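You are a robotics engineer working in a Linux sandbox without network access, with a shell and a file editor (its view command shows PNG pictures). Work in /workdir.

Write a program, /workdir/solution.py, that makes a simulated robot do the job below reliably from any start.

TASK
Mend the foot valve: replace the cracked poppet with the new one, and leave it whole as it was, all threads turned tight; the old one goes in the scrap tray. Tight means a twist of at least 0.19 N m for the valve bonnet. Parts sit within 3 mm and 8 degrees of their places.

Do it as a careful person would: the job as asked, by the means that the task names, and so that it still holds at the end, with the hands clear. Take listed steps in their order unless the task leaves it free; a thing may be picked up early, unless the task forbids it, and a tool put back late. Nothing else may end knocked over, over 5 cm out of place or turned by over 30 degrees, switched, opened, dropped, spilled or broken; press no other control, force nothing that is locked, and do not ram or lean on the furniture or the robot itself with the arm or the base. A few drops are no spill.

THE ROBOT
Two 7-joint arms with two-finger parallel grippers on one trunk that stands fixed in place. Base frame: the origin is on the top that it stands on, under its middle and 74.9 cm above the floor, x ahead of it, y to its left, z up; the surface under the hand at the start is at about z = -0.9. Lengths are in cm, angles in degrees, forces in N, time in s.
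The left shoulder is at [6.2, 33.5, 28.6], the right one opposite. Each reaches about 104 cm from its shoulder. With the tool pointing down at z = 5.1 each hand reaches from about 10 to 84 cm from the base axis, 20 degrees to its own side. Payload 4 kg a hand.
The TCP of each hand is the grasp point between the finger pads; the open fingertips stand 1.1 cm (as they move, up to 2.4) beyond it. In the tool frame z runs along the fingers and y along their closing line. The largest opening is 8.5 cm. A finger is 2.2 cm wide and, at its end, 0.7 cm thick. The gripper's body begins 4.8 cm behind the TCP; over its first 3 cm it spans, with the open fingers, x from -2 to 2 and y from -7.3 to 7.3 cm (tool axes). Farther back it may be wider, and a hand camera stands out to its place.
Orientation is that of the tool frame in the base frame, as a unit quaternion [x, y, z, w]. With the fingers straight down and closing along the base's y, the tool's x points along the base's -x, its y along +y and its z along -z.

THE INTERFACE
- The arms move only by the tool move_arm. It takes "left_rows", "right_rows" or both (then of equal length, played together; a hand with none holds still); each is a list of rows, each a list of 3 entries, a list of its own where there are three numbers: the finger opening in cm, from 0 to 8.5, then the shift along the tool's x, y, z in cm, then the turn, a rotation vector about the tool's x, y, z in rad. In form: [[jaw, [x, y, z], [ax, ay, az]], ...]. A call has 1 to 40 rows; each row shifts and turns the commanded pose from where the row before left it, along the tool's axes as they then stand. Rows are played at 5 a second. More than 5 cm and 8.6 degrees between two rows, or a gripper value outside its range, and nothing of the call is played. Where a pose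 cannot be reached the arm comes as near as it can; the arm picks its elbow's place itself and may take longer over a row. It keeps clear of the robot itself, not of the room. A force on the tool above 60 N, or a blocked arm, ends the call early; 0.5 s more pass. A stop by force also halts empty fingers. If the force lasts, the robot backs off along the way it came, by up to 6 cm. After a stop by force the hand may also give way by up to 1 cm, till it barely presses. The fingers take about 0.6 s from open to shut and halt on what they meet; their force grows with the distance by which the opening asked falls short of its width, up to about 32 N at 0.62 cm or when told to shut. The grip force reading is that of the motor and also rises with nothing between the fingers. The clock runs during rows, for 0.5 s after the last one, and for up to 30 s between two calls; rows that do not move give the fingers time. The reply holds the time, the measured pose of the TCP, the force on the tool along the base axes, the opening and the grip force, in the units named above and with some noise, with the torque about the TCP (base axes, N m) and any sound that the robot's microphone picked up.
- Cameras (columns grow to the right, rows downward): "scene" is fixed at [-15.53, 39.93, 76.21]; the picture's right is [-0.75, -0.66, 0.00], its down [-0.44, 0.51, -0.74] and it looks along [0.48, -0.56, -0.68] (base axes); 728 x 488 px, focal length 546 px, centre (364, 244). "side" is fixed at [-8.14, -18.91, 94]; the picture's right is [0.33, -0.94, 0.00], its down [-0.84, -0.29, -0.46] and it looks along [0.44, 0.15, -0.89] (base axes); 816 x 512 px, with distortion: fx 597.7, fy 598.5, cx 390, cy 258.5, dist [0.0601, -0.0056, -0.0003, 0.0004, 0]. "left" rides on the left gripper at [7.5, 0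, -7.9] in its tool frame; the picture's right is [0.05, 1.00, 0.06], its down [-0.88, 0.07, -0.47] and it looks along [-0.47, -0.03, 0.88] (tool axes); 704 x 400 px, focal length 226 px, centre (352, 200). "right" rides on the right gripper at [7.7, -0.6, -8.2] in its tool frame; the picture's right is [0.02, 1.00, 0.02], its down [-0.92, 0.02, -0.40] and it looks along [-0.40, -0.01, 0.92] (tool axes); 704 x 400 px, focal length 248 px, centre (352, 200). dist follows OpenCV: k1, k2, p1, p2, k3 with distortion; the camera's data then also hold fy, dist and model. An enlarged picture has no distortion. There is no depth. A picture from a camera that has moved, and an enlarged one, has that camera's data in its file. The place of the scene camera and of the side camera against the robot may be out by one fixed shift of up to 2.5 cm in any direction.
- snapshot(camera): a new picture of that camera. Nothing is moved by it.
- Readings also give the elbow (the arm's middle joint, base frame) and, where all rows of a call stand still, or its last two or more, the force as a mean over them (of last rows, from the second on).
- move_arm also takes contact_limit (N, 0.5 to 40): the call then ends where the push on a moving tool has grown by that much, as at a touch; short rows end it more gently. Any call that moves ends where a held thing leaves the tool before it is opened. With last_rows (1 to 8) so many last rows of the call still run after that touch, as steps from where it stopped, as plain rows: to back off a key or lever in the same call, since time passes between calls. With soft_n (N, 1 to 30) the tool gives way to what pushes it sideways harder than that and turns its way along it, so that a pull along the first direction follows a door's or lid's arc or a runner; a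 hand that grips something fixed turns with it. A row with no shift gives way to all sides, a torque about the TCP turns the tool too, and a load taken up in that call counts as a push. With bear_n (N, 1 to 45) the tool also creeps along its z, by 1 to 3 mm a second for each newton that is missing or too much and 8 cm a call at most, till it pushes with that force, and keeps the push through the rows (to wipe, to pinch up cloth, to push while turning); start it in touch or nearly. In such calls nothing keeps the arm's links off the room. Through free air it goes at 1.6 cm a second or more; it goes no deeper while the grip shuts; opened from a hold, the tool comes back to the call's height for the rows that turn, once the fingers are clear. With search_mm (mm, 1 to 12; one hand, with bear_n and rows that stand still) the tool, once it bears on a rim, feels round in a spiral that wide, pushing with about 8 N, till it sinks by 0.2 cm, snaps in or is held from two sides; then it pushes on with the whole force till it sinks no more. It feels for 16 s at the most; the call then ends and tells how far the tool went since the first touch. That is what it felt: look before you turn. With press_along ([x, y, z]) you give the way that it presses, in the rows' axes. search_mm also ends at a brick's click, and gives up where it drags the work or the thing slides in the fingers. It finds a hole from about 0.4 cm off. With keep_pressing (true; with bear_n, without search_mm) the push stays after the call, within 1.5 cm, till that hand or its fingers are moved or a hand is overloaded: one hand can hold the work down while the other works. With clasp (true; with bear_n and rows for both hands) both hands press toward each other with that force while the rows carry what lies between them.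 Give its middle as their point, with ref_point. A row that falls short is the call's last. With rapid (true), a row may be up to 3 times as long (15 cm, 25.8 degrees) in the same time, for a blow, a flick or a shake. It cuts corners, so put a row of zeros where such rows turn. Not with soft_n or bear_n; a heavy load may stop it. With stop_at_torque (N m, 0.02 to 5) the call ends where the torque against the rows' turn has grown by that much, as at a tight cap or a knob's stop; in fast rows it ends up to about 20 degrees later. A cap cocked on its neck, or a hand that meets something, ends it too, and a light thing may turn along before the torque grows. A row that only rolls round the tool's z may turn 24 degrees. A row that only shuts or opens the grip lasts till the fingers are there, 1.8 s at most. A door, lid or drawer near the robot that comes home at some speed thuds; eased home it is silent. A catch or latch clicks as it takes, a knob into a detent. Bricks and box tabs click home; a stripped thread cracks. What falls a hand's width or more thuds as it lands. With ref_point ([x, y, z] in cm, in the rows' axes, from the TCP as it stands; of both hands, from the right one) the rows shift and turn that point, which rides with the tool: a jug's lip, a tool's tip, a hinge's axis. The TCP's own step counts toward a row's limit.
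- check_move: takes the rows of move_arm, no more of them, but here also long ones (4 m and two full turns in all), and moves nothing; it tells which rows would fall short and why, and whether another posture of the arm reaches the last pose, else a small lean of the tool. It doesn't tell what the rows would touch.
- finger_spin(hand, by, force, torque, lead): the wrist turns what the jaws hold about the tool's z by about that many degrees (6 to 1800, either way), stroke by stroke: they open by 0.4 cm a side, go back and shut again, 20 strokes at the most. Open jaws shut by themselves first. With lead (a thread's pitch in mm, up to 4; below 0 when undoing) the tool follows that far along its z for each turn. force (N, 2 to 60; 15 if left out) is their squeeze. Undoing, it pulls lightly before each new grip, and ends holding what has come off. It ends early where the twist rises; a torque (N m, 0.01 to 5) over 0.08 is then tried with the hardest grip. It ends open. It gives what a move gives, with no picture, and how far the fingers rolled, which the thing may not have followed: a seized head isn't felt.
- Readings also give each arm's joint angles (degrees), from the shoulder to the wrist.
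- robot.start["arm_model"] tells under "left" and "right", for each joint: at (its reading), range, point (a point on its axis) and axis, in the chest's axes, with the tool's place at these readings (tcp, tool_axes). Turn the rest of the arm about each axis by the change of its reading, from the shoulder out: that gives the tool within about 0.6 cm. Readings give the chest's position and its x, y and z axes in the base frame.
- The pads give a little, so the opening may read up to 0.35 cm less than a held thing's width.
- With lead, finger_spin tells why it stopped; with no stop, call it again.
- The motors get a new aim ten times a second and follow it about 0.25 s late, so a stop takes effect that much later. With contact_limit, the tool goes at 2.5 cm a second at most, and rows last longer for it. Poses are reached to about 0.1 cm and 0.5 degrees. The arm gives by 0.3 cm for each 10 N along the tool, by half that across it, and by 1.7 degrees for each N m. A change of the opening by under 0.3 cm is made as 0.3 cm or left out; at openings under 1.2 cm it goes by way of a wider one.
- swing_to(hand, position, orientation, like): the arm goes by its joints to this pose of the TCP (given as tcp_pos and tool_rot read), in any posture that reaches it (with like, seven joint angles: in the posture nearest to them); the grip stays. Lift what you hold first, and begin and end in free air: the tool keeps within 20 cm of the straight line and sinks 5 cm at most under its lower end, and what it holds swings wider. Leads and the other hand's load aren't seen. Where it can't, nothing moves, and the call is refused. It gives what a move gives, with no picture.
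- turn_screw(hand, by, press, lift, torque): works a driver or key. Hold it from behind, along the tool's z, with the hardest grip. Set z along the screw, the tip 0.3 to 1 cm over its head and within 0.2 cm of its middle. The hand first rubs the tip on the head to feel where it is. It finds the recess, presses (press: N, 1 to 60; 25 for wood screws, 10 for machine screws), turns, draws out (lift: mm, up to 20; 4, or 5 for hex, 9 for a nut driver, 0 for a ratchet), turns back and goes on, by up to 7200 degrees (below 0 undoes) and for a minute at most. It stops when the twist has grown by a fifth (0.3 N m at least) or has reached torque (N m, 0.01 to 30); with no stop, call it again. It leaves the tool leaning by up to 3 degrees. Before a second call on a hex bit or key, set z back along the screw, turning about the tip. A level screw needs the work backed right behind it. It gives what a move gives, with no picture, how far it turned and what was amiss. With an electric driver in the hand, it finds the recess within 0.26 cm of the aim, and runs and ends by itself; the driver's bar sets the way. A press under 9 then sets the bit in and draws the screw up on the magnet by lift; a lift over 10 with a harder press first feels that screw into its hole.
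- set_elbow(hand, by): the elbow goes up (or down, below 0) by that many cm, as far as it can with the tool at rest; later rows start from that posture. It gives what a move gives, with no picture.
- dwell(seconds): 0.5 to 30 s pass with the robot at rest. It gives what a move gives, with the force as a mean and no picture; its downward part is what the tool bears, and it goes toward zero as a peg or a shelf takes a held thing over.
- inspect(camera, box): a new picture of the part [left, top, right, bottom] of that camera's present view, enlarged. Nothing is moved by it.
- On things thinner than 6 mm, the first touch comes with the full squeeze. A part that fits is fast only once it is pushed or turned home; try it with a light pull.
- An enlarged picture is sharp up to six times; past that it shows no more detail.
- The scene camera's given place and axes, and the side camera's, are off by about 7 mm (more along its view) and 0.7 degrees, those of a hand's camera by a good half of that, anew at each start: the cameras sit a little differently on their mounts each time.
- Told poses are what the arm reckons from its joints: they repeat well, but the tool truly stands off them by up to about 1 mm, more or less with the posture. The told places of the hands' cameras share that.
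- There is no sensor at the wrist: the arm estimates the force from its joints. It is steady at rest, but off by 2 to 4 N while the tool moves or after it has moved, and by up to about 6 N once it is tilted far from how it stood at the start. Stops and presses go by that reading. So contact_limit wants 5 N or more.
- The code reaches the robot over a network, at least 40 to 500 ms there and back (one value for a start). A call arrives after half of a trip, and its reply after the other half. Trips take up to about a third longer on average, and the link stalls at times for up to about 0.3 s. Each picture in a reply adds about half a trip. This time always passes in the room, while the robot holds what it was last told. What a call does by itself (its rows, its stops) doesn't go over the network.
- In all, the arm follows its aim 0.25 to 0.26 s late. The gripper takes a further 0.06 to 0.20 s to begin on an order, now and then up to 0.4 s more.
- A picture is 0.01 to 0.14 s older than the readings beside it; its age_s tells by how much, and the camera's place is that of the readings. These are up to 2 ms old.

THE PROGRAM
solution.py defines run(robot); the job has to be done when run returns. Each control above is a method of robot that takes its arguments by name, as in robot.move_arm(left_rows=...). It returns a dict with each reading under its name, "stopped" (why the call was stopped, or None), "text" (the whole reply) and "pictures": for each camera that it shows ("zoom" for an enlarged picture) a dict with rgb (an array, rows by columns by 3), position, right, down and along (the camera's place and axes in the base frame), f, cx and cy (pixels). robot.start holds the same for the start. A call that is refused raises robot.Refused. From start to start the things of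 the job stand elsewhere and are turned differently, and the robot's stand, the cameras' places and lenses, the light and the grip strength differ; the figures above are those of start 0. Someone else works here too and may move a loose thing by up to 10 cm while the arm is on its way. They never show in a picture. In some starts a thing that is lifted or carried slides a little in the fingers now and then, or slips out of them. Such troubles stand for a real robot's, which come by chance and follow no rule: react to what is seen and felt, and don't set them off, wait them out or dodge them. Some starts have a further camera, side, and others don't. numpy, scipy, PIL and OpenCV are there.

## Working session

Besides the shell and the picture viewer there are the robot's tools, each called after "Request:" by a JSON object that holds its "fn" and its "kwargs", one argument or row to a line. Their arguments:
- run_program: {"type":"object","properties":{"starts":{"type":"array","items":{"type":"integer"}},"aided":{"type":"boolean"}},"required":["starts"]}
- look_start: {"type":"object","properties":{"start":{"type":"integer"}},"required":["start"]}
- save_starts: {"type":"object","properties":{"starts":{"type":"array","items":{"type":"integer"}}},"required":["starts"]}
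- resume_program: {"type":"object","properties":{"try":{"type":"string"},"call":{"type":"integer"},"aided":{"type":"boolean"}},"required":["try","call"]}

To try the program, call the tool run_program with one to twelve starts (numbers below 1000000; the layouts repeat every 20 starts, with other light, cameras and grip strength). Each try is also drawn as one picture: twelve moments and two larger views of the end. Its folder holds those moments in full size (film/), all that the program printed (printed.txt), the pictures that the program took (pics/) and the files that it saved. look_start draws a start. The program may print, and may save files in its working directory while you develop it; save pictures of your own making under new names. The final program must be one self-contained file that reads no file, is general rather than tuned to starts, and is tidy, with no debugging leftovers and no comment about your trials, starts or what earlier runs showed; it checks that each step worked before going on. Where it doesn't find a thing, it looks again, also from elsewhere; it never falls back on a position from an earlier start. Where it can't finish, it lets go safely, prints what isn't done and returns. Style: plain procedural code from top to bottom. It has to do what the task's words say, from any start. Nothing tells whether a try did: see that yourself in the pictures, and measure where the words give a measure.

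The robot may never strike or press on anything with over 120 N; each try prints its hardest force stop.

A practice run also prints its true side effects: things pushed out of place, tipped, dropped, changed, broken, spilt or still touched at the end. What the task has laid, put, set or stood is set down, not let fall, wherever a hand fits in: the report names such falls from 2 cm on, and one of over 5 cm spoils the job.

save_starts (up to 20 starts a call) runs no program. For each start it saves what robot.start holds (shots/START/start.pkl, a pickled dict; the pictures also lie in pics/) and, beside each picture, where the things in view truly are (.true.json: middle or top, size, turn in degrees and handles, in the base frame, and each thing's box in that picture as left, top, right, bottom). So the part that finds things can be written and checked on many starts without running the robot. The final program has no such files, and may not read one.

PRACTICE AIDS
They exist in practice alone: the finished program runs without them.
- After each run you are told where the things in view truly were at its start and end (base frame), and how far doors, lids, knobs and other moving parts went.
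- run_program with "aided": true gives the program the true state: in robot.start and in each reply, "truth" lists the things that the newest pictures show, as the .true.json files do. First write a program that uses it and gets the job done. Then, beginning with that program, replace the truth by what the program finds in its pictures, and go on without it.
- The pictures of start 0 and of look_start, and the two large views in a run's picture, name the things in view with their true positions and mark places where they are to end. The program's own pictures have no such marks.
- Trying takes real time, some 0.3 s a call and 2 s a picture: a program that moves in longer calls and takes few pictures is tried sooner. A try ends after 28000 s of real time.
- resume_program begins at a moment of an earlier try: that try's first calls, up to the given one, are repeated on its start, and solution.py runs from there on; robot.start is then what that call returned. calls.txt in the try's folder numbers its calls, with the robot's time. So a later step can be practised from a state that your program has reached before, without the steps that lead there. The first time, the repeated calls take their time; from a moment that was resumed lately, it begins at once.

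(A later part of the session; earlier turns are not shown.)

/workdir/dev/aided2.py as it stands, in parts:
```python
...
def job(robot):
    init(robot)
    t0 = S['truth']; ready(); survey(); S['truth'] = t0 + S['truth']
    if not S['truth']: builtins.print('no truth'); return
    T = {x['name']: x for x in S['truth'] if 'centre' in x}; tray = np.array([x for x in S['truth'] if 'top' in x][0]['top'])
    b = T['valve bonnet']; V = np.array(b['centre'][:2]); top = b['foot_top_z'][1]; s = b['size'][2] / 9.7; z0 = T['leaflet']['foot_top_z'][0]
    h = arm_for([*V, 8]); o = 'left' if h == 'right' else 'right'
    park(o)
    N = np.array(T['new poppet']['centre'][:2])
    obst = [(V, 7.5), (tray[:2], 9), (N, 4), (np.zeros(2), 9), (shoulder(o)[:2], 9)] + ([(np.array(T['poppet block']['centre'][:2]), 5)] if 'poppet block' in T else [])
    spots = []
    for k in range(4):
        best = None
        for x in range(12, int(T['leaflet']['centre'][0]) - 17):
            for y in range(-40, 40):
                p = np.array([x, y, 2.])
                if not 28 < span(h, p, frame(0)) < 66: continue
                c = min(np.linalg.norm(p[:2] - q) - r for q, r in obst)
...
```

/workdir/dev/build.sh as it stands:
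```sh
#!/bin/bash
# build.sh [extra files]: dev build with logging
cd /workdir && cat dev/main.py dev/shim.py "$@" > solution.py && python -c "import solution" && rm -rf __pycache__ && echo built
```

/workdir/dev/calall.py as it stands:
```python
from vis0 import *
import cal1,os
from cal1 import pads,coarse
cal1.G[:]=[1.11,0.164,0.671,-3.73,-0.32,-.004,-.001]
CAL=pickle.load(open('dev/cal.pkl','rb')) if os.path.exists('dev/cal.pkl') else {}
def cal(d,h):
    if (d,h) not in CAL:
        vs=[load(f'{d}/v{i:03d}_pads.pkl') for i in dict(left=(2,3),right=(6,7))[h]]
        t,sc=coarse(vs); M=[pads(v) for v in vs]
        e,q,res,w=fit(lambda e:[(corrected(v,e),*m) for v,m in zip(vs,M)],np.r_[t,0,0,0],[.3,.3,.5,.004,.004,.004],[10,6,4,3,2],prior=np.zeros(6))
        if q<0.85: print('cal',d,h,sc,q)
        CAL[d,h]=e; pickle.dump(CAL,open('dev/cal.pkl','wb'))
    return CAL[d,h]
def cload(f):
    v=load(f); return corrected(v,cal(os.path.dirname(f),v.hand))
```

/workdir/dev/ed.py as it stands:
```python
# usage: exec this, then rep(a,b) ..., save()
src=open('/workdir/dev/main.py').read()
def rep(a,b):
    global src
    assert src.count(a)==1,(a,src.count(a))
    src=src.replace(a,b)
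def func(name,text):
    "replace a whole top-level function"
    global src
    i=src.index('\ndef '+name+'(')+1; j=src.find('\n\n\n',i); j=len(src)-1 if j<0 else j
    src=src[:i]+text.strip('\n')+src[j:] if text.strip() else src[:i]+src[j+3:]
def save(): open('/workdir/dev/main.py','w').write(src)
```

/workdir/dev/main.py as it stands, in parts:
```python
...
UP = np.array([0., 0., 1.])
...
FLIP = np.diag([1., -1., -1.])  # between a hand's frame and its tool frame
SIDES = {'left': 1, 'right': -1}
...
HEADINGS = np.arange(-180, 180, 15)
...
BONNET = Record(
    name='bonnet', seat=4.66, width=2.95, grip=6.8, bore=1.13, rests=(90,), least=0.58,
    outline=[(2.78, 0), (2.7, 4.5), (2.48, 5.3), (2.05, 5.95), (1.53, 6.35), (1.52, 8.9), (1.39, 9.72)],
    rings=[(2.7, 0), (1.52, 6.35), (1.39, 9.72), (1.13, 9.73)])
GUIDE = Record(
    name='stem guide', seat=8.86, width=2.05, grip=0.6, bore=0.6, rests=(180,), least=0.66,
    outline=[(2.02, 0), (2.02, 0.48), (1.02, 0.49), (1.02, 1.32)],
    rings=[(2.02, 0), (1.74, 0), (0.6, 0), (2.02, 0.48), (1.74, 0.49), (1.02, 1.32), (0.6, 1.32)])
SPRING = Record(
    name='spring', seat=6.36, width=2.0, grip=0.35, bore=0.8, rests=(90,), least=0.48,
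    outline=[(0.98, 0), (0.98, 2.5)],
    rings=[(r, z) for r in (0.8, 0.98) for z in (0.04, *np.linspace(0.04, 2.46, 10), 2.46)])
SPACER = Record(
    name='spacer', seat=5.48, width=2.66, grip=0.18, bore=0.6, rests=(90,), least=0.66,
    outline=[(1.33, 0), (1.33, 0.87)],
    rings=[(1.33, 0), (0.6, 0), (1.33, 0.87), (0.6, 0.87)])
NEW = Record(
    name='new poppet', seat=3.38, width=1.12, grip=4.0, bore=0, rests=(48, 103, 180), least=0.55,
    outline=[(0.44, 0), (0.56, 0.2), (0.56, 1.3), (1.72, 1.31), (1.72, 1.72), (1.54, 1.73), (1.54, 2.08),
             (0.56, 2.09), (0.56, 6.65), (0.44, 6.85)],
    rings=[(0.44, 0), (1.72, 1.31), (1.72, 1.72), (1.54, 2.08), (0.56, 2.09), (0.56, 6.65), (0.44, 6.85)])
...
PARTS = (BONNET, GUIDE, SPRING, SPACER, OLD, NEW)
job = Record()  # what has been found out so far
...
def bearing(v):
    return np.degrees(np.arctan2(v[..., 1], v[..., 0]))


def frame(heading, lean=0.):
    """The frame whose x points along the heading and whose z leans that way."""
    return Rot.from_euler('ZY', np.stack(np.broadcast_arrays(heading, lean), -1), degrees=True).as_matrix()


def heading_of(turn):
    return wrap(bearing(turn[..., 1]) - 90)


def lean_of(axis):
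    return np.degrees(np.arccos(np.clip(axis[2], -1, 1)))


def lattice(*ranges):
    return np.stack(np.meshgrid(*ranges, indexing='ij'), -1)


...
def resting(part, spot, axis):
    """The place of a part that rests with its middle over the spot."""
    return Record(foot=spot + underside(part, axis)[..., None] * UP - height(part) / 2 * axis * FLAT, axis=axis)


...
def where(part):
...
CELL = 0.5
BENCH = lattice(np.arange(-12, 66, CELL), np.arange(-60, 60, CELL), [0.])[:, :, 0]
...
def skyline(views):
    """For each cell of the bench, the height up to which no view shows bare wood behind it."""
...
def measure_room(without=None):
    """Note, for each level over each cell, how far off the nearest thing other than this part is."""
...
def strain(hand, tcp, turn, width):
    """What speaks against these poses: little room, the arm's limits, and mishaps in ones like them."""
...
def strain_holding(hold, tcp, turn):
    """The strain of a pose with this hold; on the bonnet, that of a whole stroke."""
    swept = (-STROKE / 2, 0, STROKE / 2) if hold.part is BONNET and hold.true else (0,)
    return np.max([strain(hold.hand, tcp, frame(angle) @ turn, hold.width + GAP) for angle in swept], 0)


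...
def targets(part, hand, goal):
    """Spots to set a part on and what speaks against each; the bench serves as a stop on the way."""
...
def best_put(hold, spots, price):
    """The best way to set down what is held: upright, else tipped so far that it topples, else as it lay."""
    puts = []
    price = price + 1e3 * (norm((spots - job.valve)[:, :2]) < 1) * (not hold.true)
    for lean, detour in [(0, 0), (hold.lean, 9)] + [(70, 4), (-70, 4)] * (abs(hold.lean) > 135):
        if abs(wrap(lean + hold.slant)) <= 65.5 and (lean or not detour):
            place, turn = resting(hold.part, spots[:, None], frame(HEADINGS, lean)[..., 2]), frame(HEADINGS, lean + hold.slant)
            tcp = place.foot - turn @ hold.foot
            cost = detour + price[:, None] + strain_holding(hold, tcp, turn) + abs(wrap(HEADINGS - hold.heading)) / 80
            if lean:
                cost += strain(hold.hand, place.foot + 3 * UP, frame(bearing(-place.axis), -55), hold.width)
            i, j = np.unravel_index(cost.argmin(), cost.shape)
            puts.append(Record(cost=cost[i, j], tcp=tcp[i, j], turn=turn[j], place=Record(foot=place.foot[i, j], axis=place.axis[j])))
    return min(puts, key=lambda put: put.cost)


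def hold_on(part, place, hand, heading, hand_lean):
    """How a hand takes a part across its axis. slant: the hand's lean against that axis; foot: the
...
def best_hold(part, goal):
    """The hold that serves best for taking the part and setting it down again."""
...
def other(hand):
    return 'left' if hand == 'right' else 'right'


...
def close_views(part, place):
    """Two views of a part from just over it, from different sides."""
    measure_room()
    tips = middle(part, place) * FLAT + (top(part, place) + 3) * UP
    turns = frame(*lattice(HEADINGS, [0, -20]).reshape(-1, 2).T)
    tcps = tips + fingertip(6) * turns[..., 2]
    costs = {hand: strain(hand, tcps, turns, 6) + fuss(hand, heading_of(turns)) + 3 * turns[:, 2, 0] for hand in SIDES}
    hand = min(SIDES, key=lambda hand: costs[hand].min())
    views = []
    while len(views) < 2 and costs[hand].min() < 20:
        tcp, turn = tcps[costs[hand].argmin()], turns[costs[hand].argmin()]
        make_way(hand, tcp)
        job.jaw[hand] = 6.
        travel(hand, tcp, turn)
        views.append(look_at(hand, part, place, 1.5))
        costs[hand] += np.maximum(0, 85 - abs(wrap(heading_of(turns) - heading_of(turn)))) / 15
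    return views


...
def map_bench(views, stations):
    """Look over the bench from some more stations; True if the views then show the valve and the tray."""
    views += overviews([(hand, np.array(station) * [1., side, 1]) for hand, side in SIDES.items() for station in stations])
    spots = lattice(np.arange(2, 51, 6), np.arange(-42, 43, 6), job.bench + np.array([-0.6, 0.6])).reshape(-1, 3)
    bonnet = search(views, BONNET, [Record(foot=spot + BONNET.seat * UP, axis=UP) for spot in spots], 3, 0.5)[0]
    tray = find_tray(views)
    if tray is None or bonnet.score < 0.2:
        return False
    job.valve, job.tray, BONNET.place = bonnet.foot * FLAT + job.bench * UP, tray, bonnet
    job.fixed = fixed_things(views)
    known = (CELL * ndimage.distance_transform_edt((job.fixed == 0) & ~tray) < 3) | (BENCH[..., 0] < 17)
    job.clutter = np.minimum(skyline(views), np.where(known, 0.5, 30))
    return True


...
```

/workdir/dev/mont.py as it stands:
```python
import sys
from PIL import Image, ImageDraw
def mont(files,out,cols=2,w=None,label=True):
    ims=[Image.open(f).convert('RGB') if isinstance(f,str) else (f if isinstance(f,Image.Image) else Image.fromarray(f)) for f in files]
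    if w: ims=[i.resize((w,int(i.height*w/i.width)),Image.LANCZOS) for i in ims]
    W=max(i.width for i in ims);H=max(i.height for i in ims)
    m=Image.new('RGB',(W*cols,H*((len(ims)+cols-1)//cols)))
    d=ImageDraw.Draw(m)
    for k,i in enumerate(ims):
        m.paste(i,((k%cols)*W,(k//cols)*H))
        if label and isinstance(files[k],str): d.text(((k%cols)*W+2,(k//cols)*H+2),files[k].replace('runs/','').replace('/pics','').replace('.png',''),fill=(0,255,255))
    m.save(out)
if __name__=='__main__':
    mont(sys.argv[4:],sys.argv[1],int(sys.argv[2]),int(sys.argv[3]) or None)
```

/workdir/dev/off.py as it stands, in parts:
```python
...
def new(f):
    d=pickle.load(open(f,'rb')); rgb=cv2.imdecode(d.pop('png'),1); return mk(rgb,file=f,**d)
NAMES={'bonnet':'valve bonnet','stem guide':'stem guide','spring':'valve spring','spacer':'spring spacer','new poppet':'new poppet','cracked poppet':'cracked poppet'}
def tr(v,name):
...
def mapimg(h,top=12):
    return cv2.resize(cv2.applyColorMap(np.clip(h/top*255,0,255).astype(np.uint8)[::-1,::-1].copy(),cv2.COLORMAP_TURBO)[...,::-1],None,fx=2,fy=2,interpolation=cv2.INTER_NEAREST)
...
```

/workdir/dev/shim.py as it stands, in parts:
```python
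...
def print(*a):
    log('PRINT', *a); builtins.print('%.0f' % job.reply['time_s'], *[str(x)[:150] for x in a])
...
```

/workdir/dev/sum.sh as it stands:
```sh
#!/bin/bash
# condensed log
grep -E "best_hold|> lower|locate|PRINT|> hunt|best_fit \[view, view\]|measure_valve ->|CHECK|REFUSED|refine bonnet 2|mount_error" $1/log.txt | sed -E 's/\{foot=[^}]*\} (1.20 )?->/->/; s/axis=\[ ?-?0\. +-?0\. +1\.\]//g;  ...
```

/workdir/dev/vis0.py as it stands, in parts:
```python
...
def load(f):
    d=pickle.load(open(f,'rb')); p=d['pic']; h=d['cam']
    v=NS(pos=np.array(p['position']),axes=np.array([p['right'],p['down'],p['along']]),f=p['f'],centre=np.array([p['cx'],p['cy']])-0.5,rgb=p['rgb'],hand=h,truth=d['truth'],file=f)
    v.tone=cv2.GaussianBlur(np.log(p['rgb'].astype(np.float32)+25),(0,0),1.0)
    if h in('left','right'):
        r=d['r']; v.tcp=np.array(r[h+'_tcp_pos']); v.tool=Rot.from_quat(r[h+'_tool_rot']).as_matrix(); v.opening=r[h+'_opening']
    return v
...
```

View /tmp/maps.png

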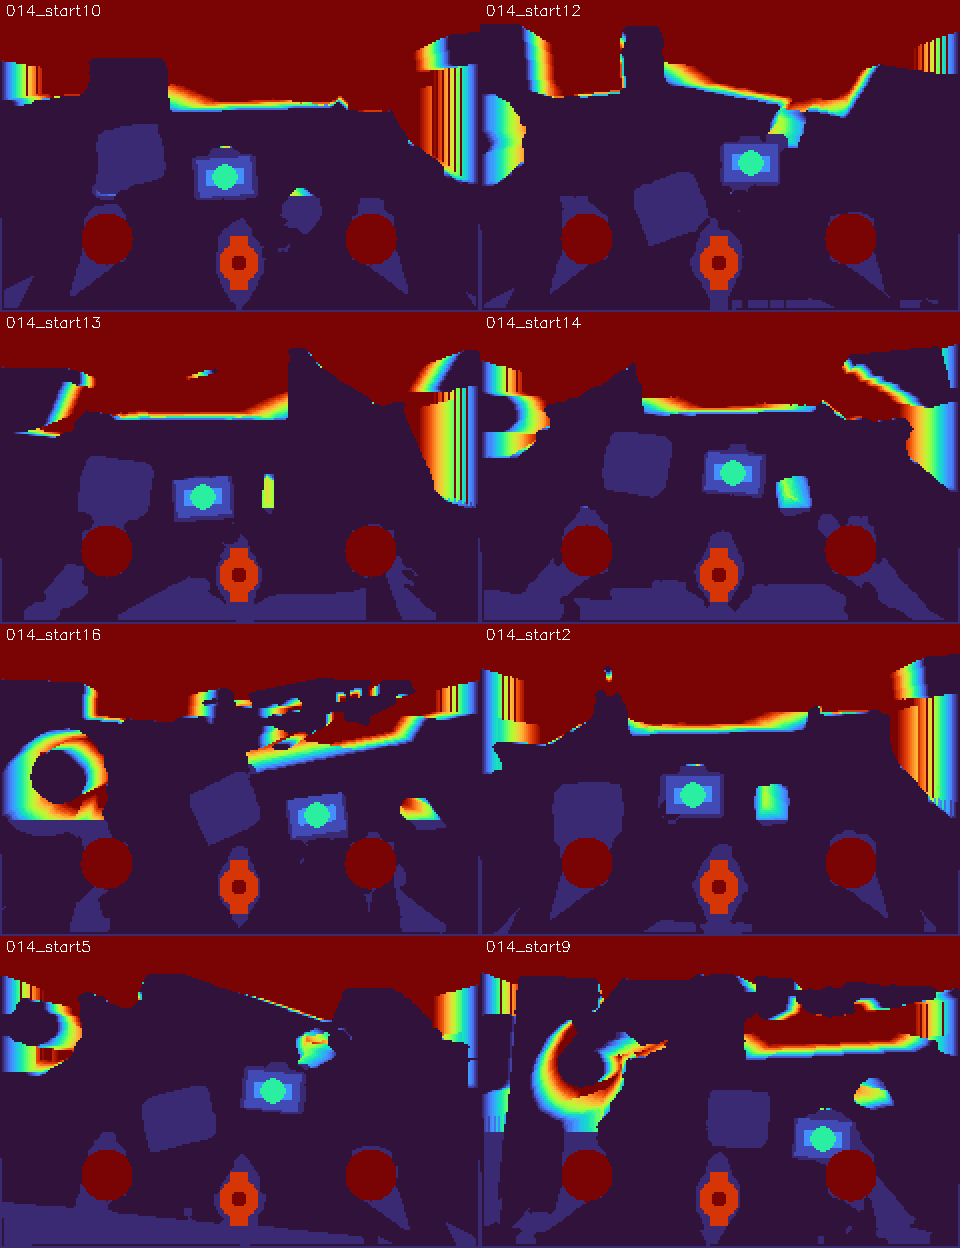

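```bash
cd /workdir && cat > /tmp/t4.py <<'EOF'
exec(open('/workdir/dev/off.py').read())
import json
for s in range(20):
    fs=glob.glob(f'shots/{s}/pics/*scene*.true.json')+glob.glob(f'shots/{s}/*scene*.true.json')
    if not fs: print(s,None); continue
    T=json.load(open(fs[0]))
    T=T if isinstance(T,list) else T.get('things',T)
    print(s,[(x['name'],x.get('centre'),x.get('size')) for x in T if x['name'] in('poppet block','new poppet')])
ims=[]
for d in sorted(glob.glob('runs/014_*')):
    J=pickle.load(open(d+'/job.pkl','rb')); vars(job).update(J); job.bench=-0.5
    V=[new(f) for f in sorted(glob.glob(d+'/w*map_bench.pkl'))]
    im=mapimg(skyline(V),15).copy()
    cv2.putText(im,d[5:],(5,15),0,0.5,(255,255,255))
    ims.append(im)
im=np.vstack([np.hstack(ims[i:i+2]) for i in range(0,8,2)])
cv2.imwrite('/tmp/maps.png',im[...,::-1])
EOF
python /tmp/t4.py
```

```text
0 [('new poppet', [31.7, 0.0, 2.5], [3.4, 3.4, 6.9]), ('poppet block', [31.5, -22.1, 2.4], [6.7, 6.7, 2.1])]
1 [('new poppet', [18.4, -15.2, 3.2], [3.6, 3.6, 7.1]), ('poppet block', [29.8, -12.5, 0.7], [6.9, 6.9, 2.2])]
2 [('new poppet', [19.4, 12.0, 4.0], [3.5, 3.5, 7.0]), ('poppet block', [20.4, -13.1, 0.8], [6.8, 6.8, 2.1])]
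3 [('new poppet', [20.2, -11.1, 3.4], [3.5, 3.5, 7.0]), ('poppet block', [34.3, -33.7, 1.0], [6.8, 6.8, 2.1])]
4 [('new poppet', [33.1, -16.7, 2.5], [3.4, 3.4, 6.8]), ('poppet block', [19.2, -30.3, 2.4], [6.6, 6.6, 2.1])]
5 [('new poppet', [39.5, -25.0, 3.0], [3.5, 3.5, 7.1]), ('poppet block', [37.3, -18.6, 0.5], [6.9, 6.9, 2.2])]
6 [('new poppet', [4.6, 10.6, 2.8], [3.4, 3.4, 6.8]), ('poppet block', [21.4, -12.9, 0.4], [6.6, 6.6, 2.1])]
7 [('new poppet', [12.8, -20.5, 2.8], [3.5, 3.5, 7.0]), ('poppet block', [25.6, -15.9, 0.4], [6.8, 6.8, 2.1])]
8 [('new poppet', [33.4, -9.6, 2.5], [3.3, 3.3, 6.7]), ('poppet block', [33.0, -19.6, 2.4], [6.5, 6.5, 2.0])]
9 [('new poppet', [23.9, -22.9, 2.9], [3.5, 3.5, 7.0]), ('poppet block', [26.2, -37.9, 2.8], [6.8, 6.8, 2.1])]
10 None
11 [('new poppet', [33.4, -25.3, 2.7], [3.6, 3.6, 7.2]), ('poppet block', [23.6, -25.4, 0.2], [7.0, 7.0, 2.2])]
12 [('new poppet', [15.9, -5.2, 3.0], [3.4, 3.4, 6.8]), ('poppet block', [32.9, -17.0, 0.6], [6.6, 6.6, 2.1])]
13 [('new poppet', [10.4, 2.4, 3.4], [3.5, 3.5, 7.0]), ('poppet block', [20.3, -7.6, 3.3], [6.8, 6.8, 2.1])]
14 [('new poppet', [12.4, -26.7, 2.7], [3.5, 3.5, 7.0]), ('poppet block', [19.8, -18.5, 0.3], [6.8, 6.8, 2.1])]
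15 [('new poppet', [17.9, -6.3, 3.5], [3.5, 3.5, 7.0]), ('poppet block', [22.9, -29.0, 0.3], [6.8, 6.8, 2.1])]
16 None
17 None
18 [('new poppet', [11.2, -17.3, 2.7], [3.3, 3.3, 6.6]), ('poppet block', [37.4, -18.5, 0.4], [6.5, 6.5, 2.0])]
19 [('new poppet', [22.5, -15.1, 2.7], [3.6, 3.6, 7.1]), ('poppet block', [46.0, -16.2, 0.2], [6.9, 6.9, 2.2])]
```

View /tmp/maps.png

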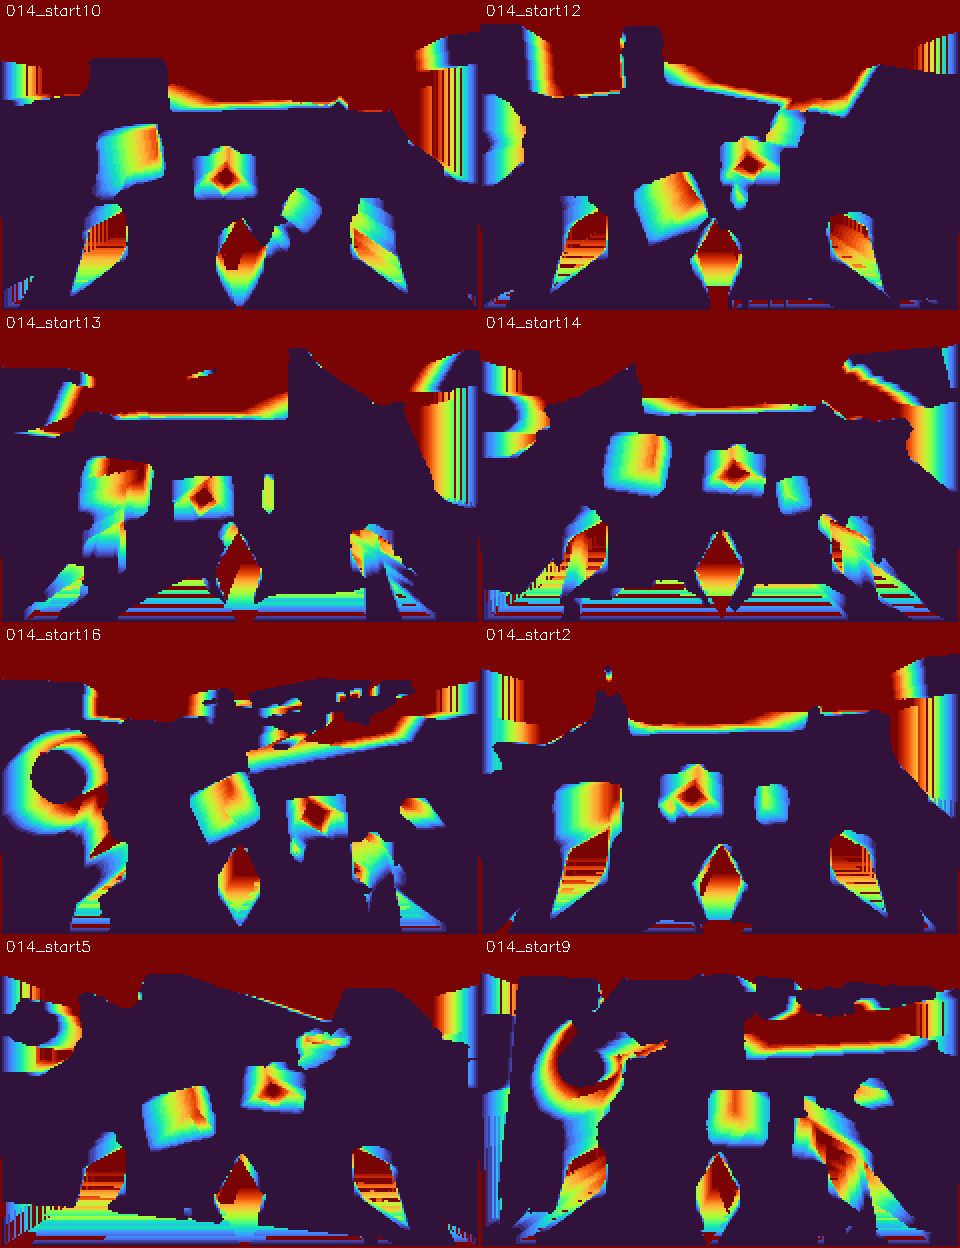

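View /workdir/runs/014_start16/film.png

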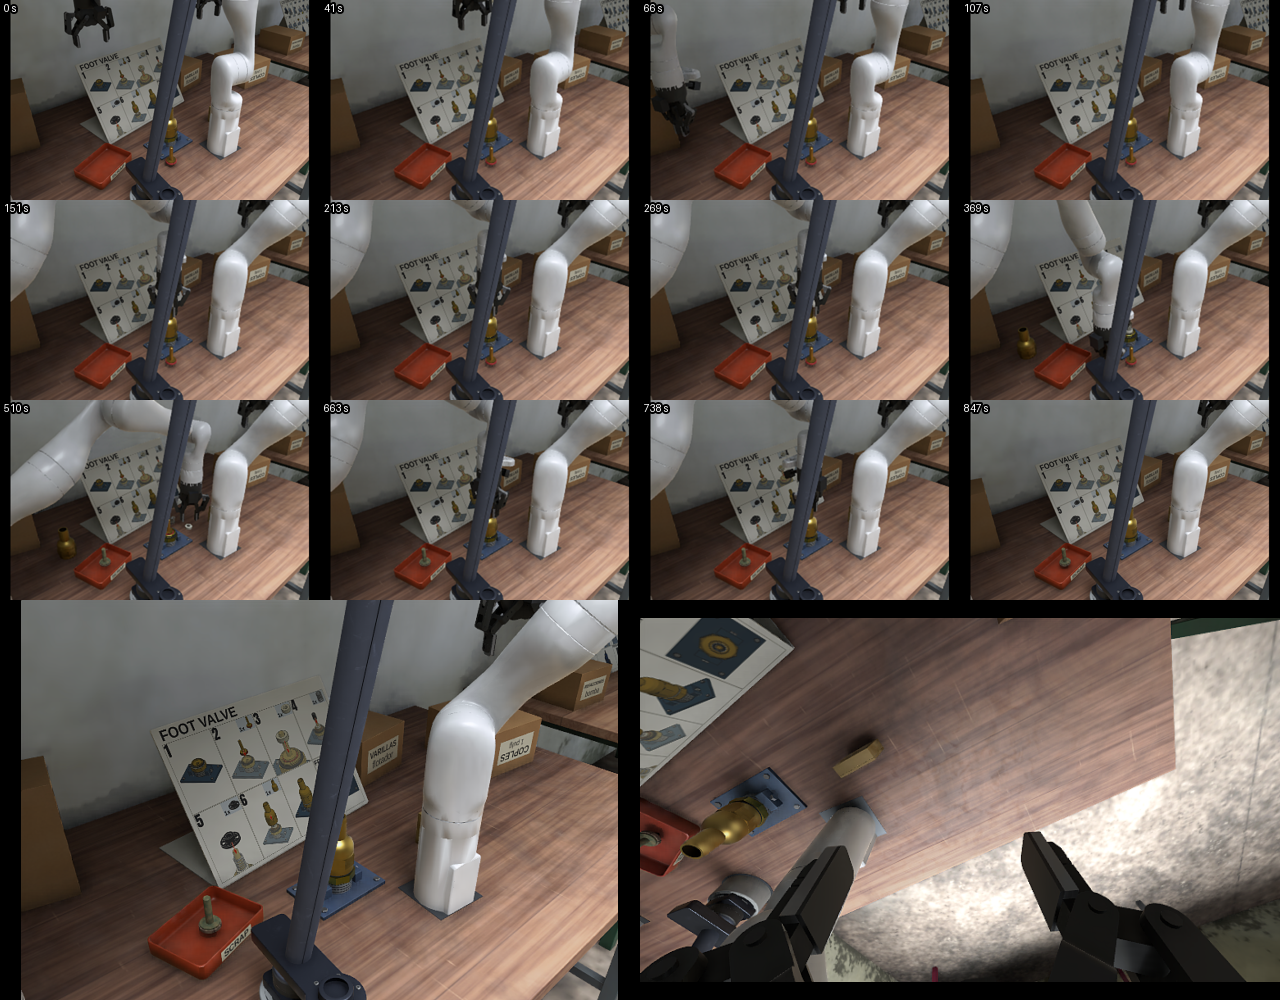

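```bash
cd /workdir && cp dev/main.py dev/main_014.py && cat > /tmp/e.py <<'EOF'
exec(open('/workdir/dev/ed.py').read())
rep("""    known = (CELL * ndimage.distance_transform_edt((job.fixed == 0) & ~tray) < 3) | (BENCH[..., 0] < 17)
    job.clutter = np.minimum(skyline(views), np.where(known, 0.5, 30))
""","""    gap = CELL * ndimage.distance_transform_edt((job.fixed == 0) & ~tray)
    hidden = gap < np.interp(BENCH[..., 0], [6, 10, 18], [30, 6, 3])  # by the things that are known
    job.clutter = np.minimum(skyline(views), np.where(hidden, 0.5, 30))
""")
rep("""            if lean:
                cost += strain(hold.hand, place.foot + 3 * UP, frame(bearing(-place.axis), -55), hold.width)
""","""            if lean:  # there has to be room to take it from the side next
                side = hold_on(hold.part, resting(hold.part, 0 * UP, frame(0, lean)[:, 2]), hold.hand, 180 * (lean > 0), -55)
                cost += strain_holding(side, spots[:, None] + frame(HEADINGS) @ side.tcp, frame(HEADINGS) @ side.turn)
""")
rep("lattice(HEADINGS, [0, -20])","lattice(HEADINGS, range(-30, 31, 15))")
rep("+ 3 * turns[:, 2, 0] for hand","+ 4 * abs(turns[:, 2, 0]) for hand")
save()
EOF
python /tmp/e.py && cat >> dev/off.py <<'EOF'
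def loadjob(d):
    q=Rot.from_matrix(frame(0)@FLIP).as_quat()
    vars(job).update(pickle.load(open(d+'/job.pkl','rb')))
    vars(job).update(reply={h+k:v for h in SIDES for k,v in (('_tcp_pos',[30,0,30]),('_tool_rot',q))},hold=None,heights=None,stance=dict.fromkeys(SIDES,'working'),failed={h:[] for h in SIDES})
def plan(p,g,n=5):
    for i in range(n):
        if where(p)==g and lean_of(p.place.axis)<1: break
        h=best_hold(p,g); s=strain_holding(h,h.tcp,h.turn); p.place=None; measure_room(); put=best_put(h,*targets(p,h.hand,g)); p.place=put.place
        job.stance={h.hand:'working',other(h.hand):'parked'}; job.reply[h.hand+'_tool_rot']=Rot.from_matrix(put.turn@FLIP).as_quat()
        print(f"  {p.name}:{h.hand} h{h.heading:.0f} l{h.hand_lean} s{h.slant:.0f} tcp{h.tcp} ({s:.1f}) > h{heading_of(put.turn):.0f} ({put.cost:.1f}) {put.place.foot} {put.place.axis}")
EOF
cat > /tmp/t3.py <<'EOF'
exec(open('/workdir/dev/off.py').read())
loadjob('runs/014_start10')
for p,xy in ((BONNET,(28.5,-13.5)),(GUIDE,(24,-24)),(SPRING,(31.5,13.5)),(SPACER,(19.5,-9))): p.place=resting(p,np.r_[xy,job.bench],UP)
NEW.place=Record(foot=np.array([7.79,-11.3,1.73]),axis=frame(142.5,103)[:,2])
plan(NEW,'valve')
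loadjob('runs/014_start14')
for p in PARTS: p.place=None
NEW.place=resting(NEW,np.r_[12.4,-26.7,job.bench],UP)
plan(NEW,'valve')
EOF
python /tmp/t3.py
```

```text
  new poppet:left h-38 l5 s108 tcp[ 4.06 -8.43  2.47] (1.8) > h-30 (44.4) [31.48 50.78  1.71] [-0.84  0.49 -0.22]
  new poppet:left h-30 l-50 s53 tcp[25.72 54.11  2.15] (2.2) > h-150 (29.6) [33.   -1.5  -0.42] [ 0. -0.  1.]
  new poppet:left h-120 l0 s0 tcp[33.   -1.5   6.11] (0.9) > h-120 (0.2) [21.5   3.51  3.06] [ 0. -0.  1.]
  new poppet:left h30 l15 s15 tcp[ 12.93 -26.39   5.99] (1.3) > h30 (0.3) [25.37 -3.78  2.75] [0. 0. 1.]
```

```bash
cd /workdir && for d in runs/013_start6 runs/014_start2 runs/014_start12; do echo == $d; grep -n -B5 -A3 "left the tool" $d/log.txt | grep -v "look w" | sed -E 's/ (left|right) joints allow.*\]//; s/ Mz.* o / o /; s/ j \[[^]]*\] ez [0-9]+//' | cut -c1-200; dev/sum.sh $d 170 | grep -A4 "hunt" | grep -v "new poppet"; done
```

```text
== runs/013_start6
216- 336.2   refine spacer 1 {foot=[14.26  4.23  4.81] axis=[0. 0. 1.] score=0.86} moved [-0.02 -0.05 -0.  ]
217- 336.2   = locate right spacer {foot=[14.27  4.18  4.81] axis=[0. 0. 1.]} 1.20 -> {foot=[14.26  4.23  4.81] axis=[0. 0. 1.] score=0.86} cpu 0.1 TRUTH [14.3, 4.2, 5.2] tilt 0 ERR [-0.04  0.03  0.04
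218- 336.2   . move r 1  [14.25, 4.25, 10.26] h75/l-0 F [1.3, -0.8, 0.1] o 4.08
219- 337.1   . move r 9 7 [14.26, 4.2, 7.35] h75/l0 F [0.9, -1.0, 1.2] o 4.08
220- 339.5   . move r 1  [14.26, 4.2, 7.38] h75/l0 F [0.9, -1.1, 1.4] o 2.57
221: 340.6   . move r 7 14 [14.22, 4.2, 10.38] h75/l0 F [1.1, -0.3, 0.6] o 1.13 stopped in row 7 (right hand): the held thing left the tool; the commanded pose is now the measured one
222: 342.6  PRINT Trying again: stopped in row 7 (right hand): the held thing left the tool; the commanded pose is now the measured one
223- 342.6  > back_off
224- 342.6   . move r 1  [14.21, 4.2, 10.38] h75/l0 F [0.4, 0.0, 1.5] o 3.91
225- 343.8   . move r 7 20 [14.17, 4.19, 13.83] h75/l0 F [1.4, -0.2, 1.1] o 3.91
--
246- 364.4   . move r 1  [14.35, 4.13, 7.36] h0/l0 F [0.5, 1.0, 0.8] o 2.59
247- 365.6   . move r 7 14 [14.31, 4.21, 10.37] h0/l0 F [0.3, 1.2, 0.8] o 2.59
248- 367.5   . move r 3  [14.37, 4.2, 14.0] h0/l-0 F [0.7, -0.2, -0.1] o 2.59
249- 368.7  > put_down bench
250- 368.7   . move r 12  [31.51, -10.54, 13.98] h-0/l-0 F [0.2, -0.3, 1.6] o 2.59
251: 372.4   . move r 18 9 [31.52, -10.5, 10.39] h0/l-0 F [1.1, -0.6, 2.2] o 0.0 heard: thud stopped in row 8 (right hand): the held thing left the tool; the commanded pose is now the measured one
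252: 374.3  PRINT Trying again: stopped in row 8 (right hand): the held thing left the tool; the commanded pose is now the measured one
253- 374.3  > back_off
254- 374.3   . move r 1  [31.5, -10.52, 10.36] h0/l-0 F [1.1, -0.6, 2.2] o 3.89
255- 375.7   . move r 7 20 [31.51, -10.48, 13.88] h0/l-0 F [0.7, -0.4, 1.5] o 3.89
 111.0 = best_hold bonnet bench -> hold(right h90 l0 s0 tcp[14.27 4.18 13.05]) strain 0.2
 116.8 = locate right bonnet -> {foot=[14.25 4.14 4. ] score=0.78} TRUTH [14.3, 4.2, 8.8] tilt 0 ERR [-0.05 -0.06 -0.01]
 258.6 put {cost=1.41 tcp=[28.5 7.5 8.46] turn=h90/l-0 
--
 345.7 > hunt spacer
 355.2 = best_fit [view, view] spacer -> {foot=[14.25 4.16 4.81] axis=[0.04 0.02 1. ] score=0.87} TRUTH [14.3, 4.2, 5.2] tilt 0 ERR [-0.04 -0.03 0.04]
 355.2 = best_hold spacer bench -> hold(right h0 l0 s0 tcp[14.26 4.17 7.36]) strain 1.8
 361.1 = locate right spacer -> {foot=[14.34 4.19 4.8 ] score=0.87} TRUTH [14.3, 4.2, 5.2] tilt 0 ERR [ 0.04 -0.01 0.03]
 374.3 PRINT Trying again: stopped in row 8 (right hand): the held thing left the tool; the commanded pose is now the measured one
 377.6 > hunt spacer
 402.7 = best_fit [view, view] spacer -> {foot=[ 35.67 -12.45 2.58] axis=[-0.99 -0.07 -0.12] score=0.11} 
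 445.0 = best_fit [view, view] spacer -> {foot=[ 39.74 -14.4 -0.76] axis=[-0.05 0.02 1. ] score=0.87} 
 445.0 = best_hold cracked poppet tray -> hold(right h135 l0 s0 tcp[14.27 4.18 9.09]) strain 0.2
 451.9 = locate right cracked poppet -> {foot=[14.35 4.1 2.76] score=0.73} TRUTH [14.3, 4.2, 6.1] tilt 0 ERR [ 0.05 -0.1 0.03]
== runs/014_start2
262- 428.7   . move r 1  [22.8, 6.62, 9.64] h15/l-0 F [1.8, -0.4, 2.0] o 1.15
263- 430.0   . move r 7 14 [22.84, 6.61, 12.7] h15/l-0 F [0.2, -0.5, -2.9] o 1.15
264- 432.1   . move r 4  [22.75, 6.64, 18.55] h15/l0 F [0.7, -0.3, -3.9] o 1.15
265- 433.6  > put_down tray
266- 433.6   . swin l 0  [-0.91, 60.13, 35.6] h59/l-0 F [-0.4, -0.7, 0.3] o 4.08
267: 437.4   . move r 12  [19.83, 26.07, 18.4] h15/l-0 F [0.9, -1.7, -0.6] o 0.0 heard: thud stopped in row 10 (right hand): the held thing left the tool; the commanded pose is now the measured one
268: 440.1  PRINT Trying again: stopped in row 10 (right hand): the held thing left the tool; the commanded pose is now the measured one
269- 440.1  > back_off
270- 440.1   . move r 1  [19.79, 26.08, 18.37] h15/l-0 F [0.3, -0.7, -0.3] o 3.88
271- 441.4  > hunt cracked poppet
--
299- 486.6   . move r 1  [20.81, 21.67, 10.12] h90/l-1 F [-0.4, 0.1, 0.0] o 2.48
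300- 487.5   . move r 1  [20.67, 21.7, 10.13] h90/l-0 F [0.2, 0.0, 0.0] o 2.48
301- 488.4   . move r 12 7 [20.73, 21.7, 6.22] h90/l0 F [0.9, -1.0, 1.2] o 2.48
302- 491.4   . move r 1  [20.73, 21.7, 6.25] h90/l0 F [0.9, -0.6, 1.7] o 1.15
303- 492.7   . move r 7 14 [20.78, 21.72, 9.3] h90/l0 F [1.0, -0.4, -3.0] o 1.15
304: 494.8   . move r 7  [20.76, 21.77, 14.6] h90/l0 F [2.0, 0.9, -2.5] o 0.0 stopped in row 5 (right hand): the held thing left the tool; the commanded pose is now the measured one
305: 496.2  PRINT Trying again: stopped in row 5 (right hand): the held thing left the tool; the commanded pose is now the measured one
306- 496.2  > back_off
307- 496.2   . move r 1  [20.75, 21.77, 14.62] h90/l0 F [1.8, 1.2, -2.3] o 3.88
308- 497.5  > hunt cracked poppet
 112.4 = best_hold bonnet bench -> hold(left h-90 l0 s0 tcp[22.9 6.66 13.71]) strain 0.3
 118.8 = locate left bonnet -> {foot=[22.88 6.57 4.53] score=0.83} TRUTH [22.9, 6.6, 9.4] tilt 0 ERR [-0.02 -0.03 0.06]
 293.2 put {cost=2.27 tcp=[31.5 -7.5 8.98] turn=h-90/l0 
--
 441.4 > hunt cracked poppet
 477.1 = best_fit [view, view] cracked poppet -> {foot=[20.72 21.74 -0.19] score=0.71} TRUTH [20.7, 21.7, 3.2] tilt 0 ERR [0.02 0.04 0.09]
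 477.1 = best_hold cracked poppet tray -> hold(right h90 l0 s0 tcp[20.72 21.74 6.2 ]) strain 0.1
 485.3 = locate right cracked poppet -> {foot=[20.74 21.73 -0.22] score=0.71} TRUTH [20.7, 21.7, 3.2] tilt 0 ERR [0.04 0.03 0.06]
 496.2 PRINT Trying again: stopped in row 5 (right hand): the held thing left the tool; the commanded pose is now the measured one
 497.5 > hunt cracked poppet
 523.5 = best_fit [view, view] cracked poppet -> {foot=[21.36 8.53 2.34] axis=[ 0.48 -0.59 0.65] score=0.39} TRUTH [15.5, 20.0, 1.0] tilt 103 ERR [ 7.52 -13.53 3.6 ]
 556.1 = best_fit [view, view] cracked poppet -> {foot=[18.7 21.03 1.88] axis=[-0.93 -0.29 -0.23] score=0.56} TRUTH [15.5, 20.0, 1.0] tilt 103 ERR [-0.03 0.02 0.09]
 556.1 = best_hold cracked poppet tray -> hold(right h-163 l40 s-63 tcp[12.62 19.13 2.47]) strain 1.4
 570.1 = locate right cracked poppet -> {foot=[18.65 21.03 1.83] axis=[-0.93 -0.29 -0.22] score=0.65} TRUTH [15.5, 20.0, 1.0] tilt 103 ERR [-0.09 0.02 0.05]
== runs/014_start12
374- 589.6   . move r 1  [31.47, 7.35, 12.71] h75/l-0 F [-1.7, -1.0, 0.3] o 4.36
375- 590.9   . move r 1  [31.35, 7.4, 12.7] h75/l0 F [-2.3, -0.4, 0.5] o 4.36
376- 591.9   . move r 12 7 [31.3, 7.34, 8.72] h75/l0 F [0.2, 0.2, -0.1] o 4.36
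377- 595.0   . move r 1  [31.4, 7.42, 8.74] h75/l0 F [0.7, 0.9, -0.7] o 2.99
378- 596.3   . move r 7 14 [31.35, 7.32, 11.84] h75/l0 F [-0.7, 0.7, -5.6] o 2.99
379: 598.4   . move r 7  [31.33, 7.36, 16.31] h75/l-0 F [-0.8, 0.1, -0.8] o 0.0 stopped in row 4 (right hand): the held thing left the tool; the commanded pose is now the measured one
380: 599.9  PRINT Trying again: stopped in row 4 (right hand): the held thing left the tool; the commanded pose is now the measured one
381- 599.9  > back_off
382- 599.9   . move r 1  [31.32, 7.36, 16.3] h75/l-0 F [-1.0, 0.3, -0.7] o 3.89
383- 601.2  > hunt bonnet
 125.7 = best_hold bonnet bench -> hold(right h60 l0 s0 tcp[24.66 -7.9 13.35]) strain 0.2
 132.3 = locate right bonnet -> {foot=[24.67 -7.68 4.22] score=0.86} TRUTH [24.7, -7.8, 9.0] tilt 0 ERR [-0.03 0.12 0.08]
 285.2 put {cost=1.61 tcp=[31.5 7.5 8.69] turn=h60/l-0 
--
 601.2 > hunt bonnet
 621.0 = best_fit [view, view] bonnet -> {foot=[31.32 7.04 -0.54] axis=[0. 0.01 1. ] score=0.84} TRUTH [31.4, 7.2, 4.4] tilt 0 ERR [-0.07 -0.1 -0.08]
 621.0 = best_hold bonnet valve -> hold(left h-75 l0 s0 tcp[31.33 7.1 8.69]) strain 0.2
 627.1 = locate left bonnet -> {foot=[31.36 7.05 -0.45] score=0.78} TRUTH [31.4, 7.2, 4.4] tilt 0 ERR [-0.04 -0.15 0.01]
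 640.6 put {cost=0.16 tcp=[24.51 -7.72 13.39] turn=h-75/l0 
```

```bash
cd /workdir
dev/build.sh
```

```text
built
```

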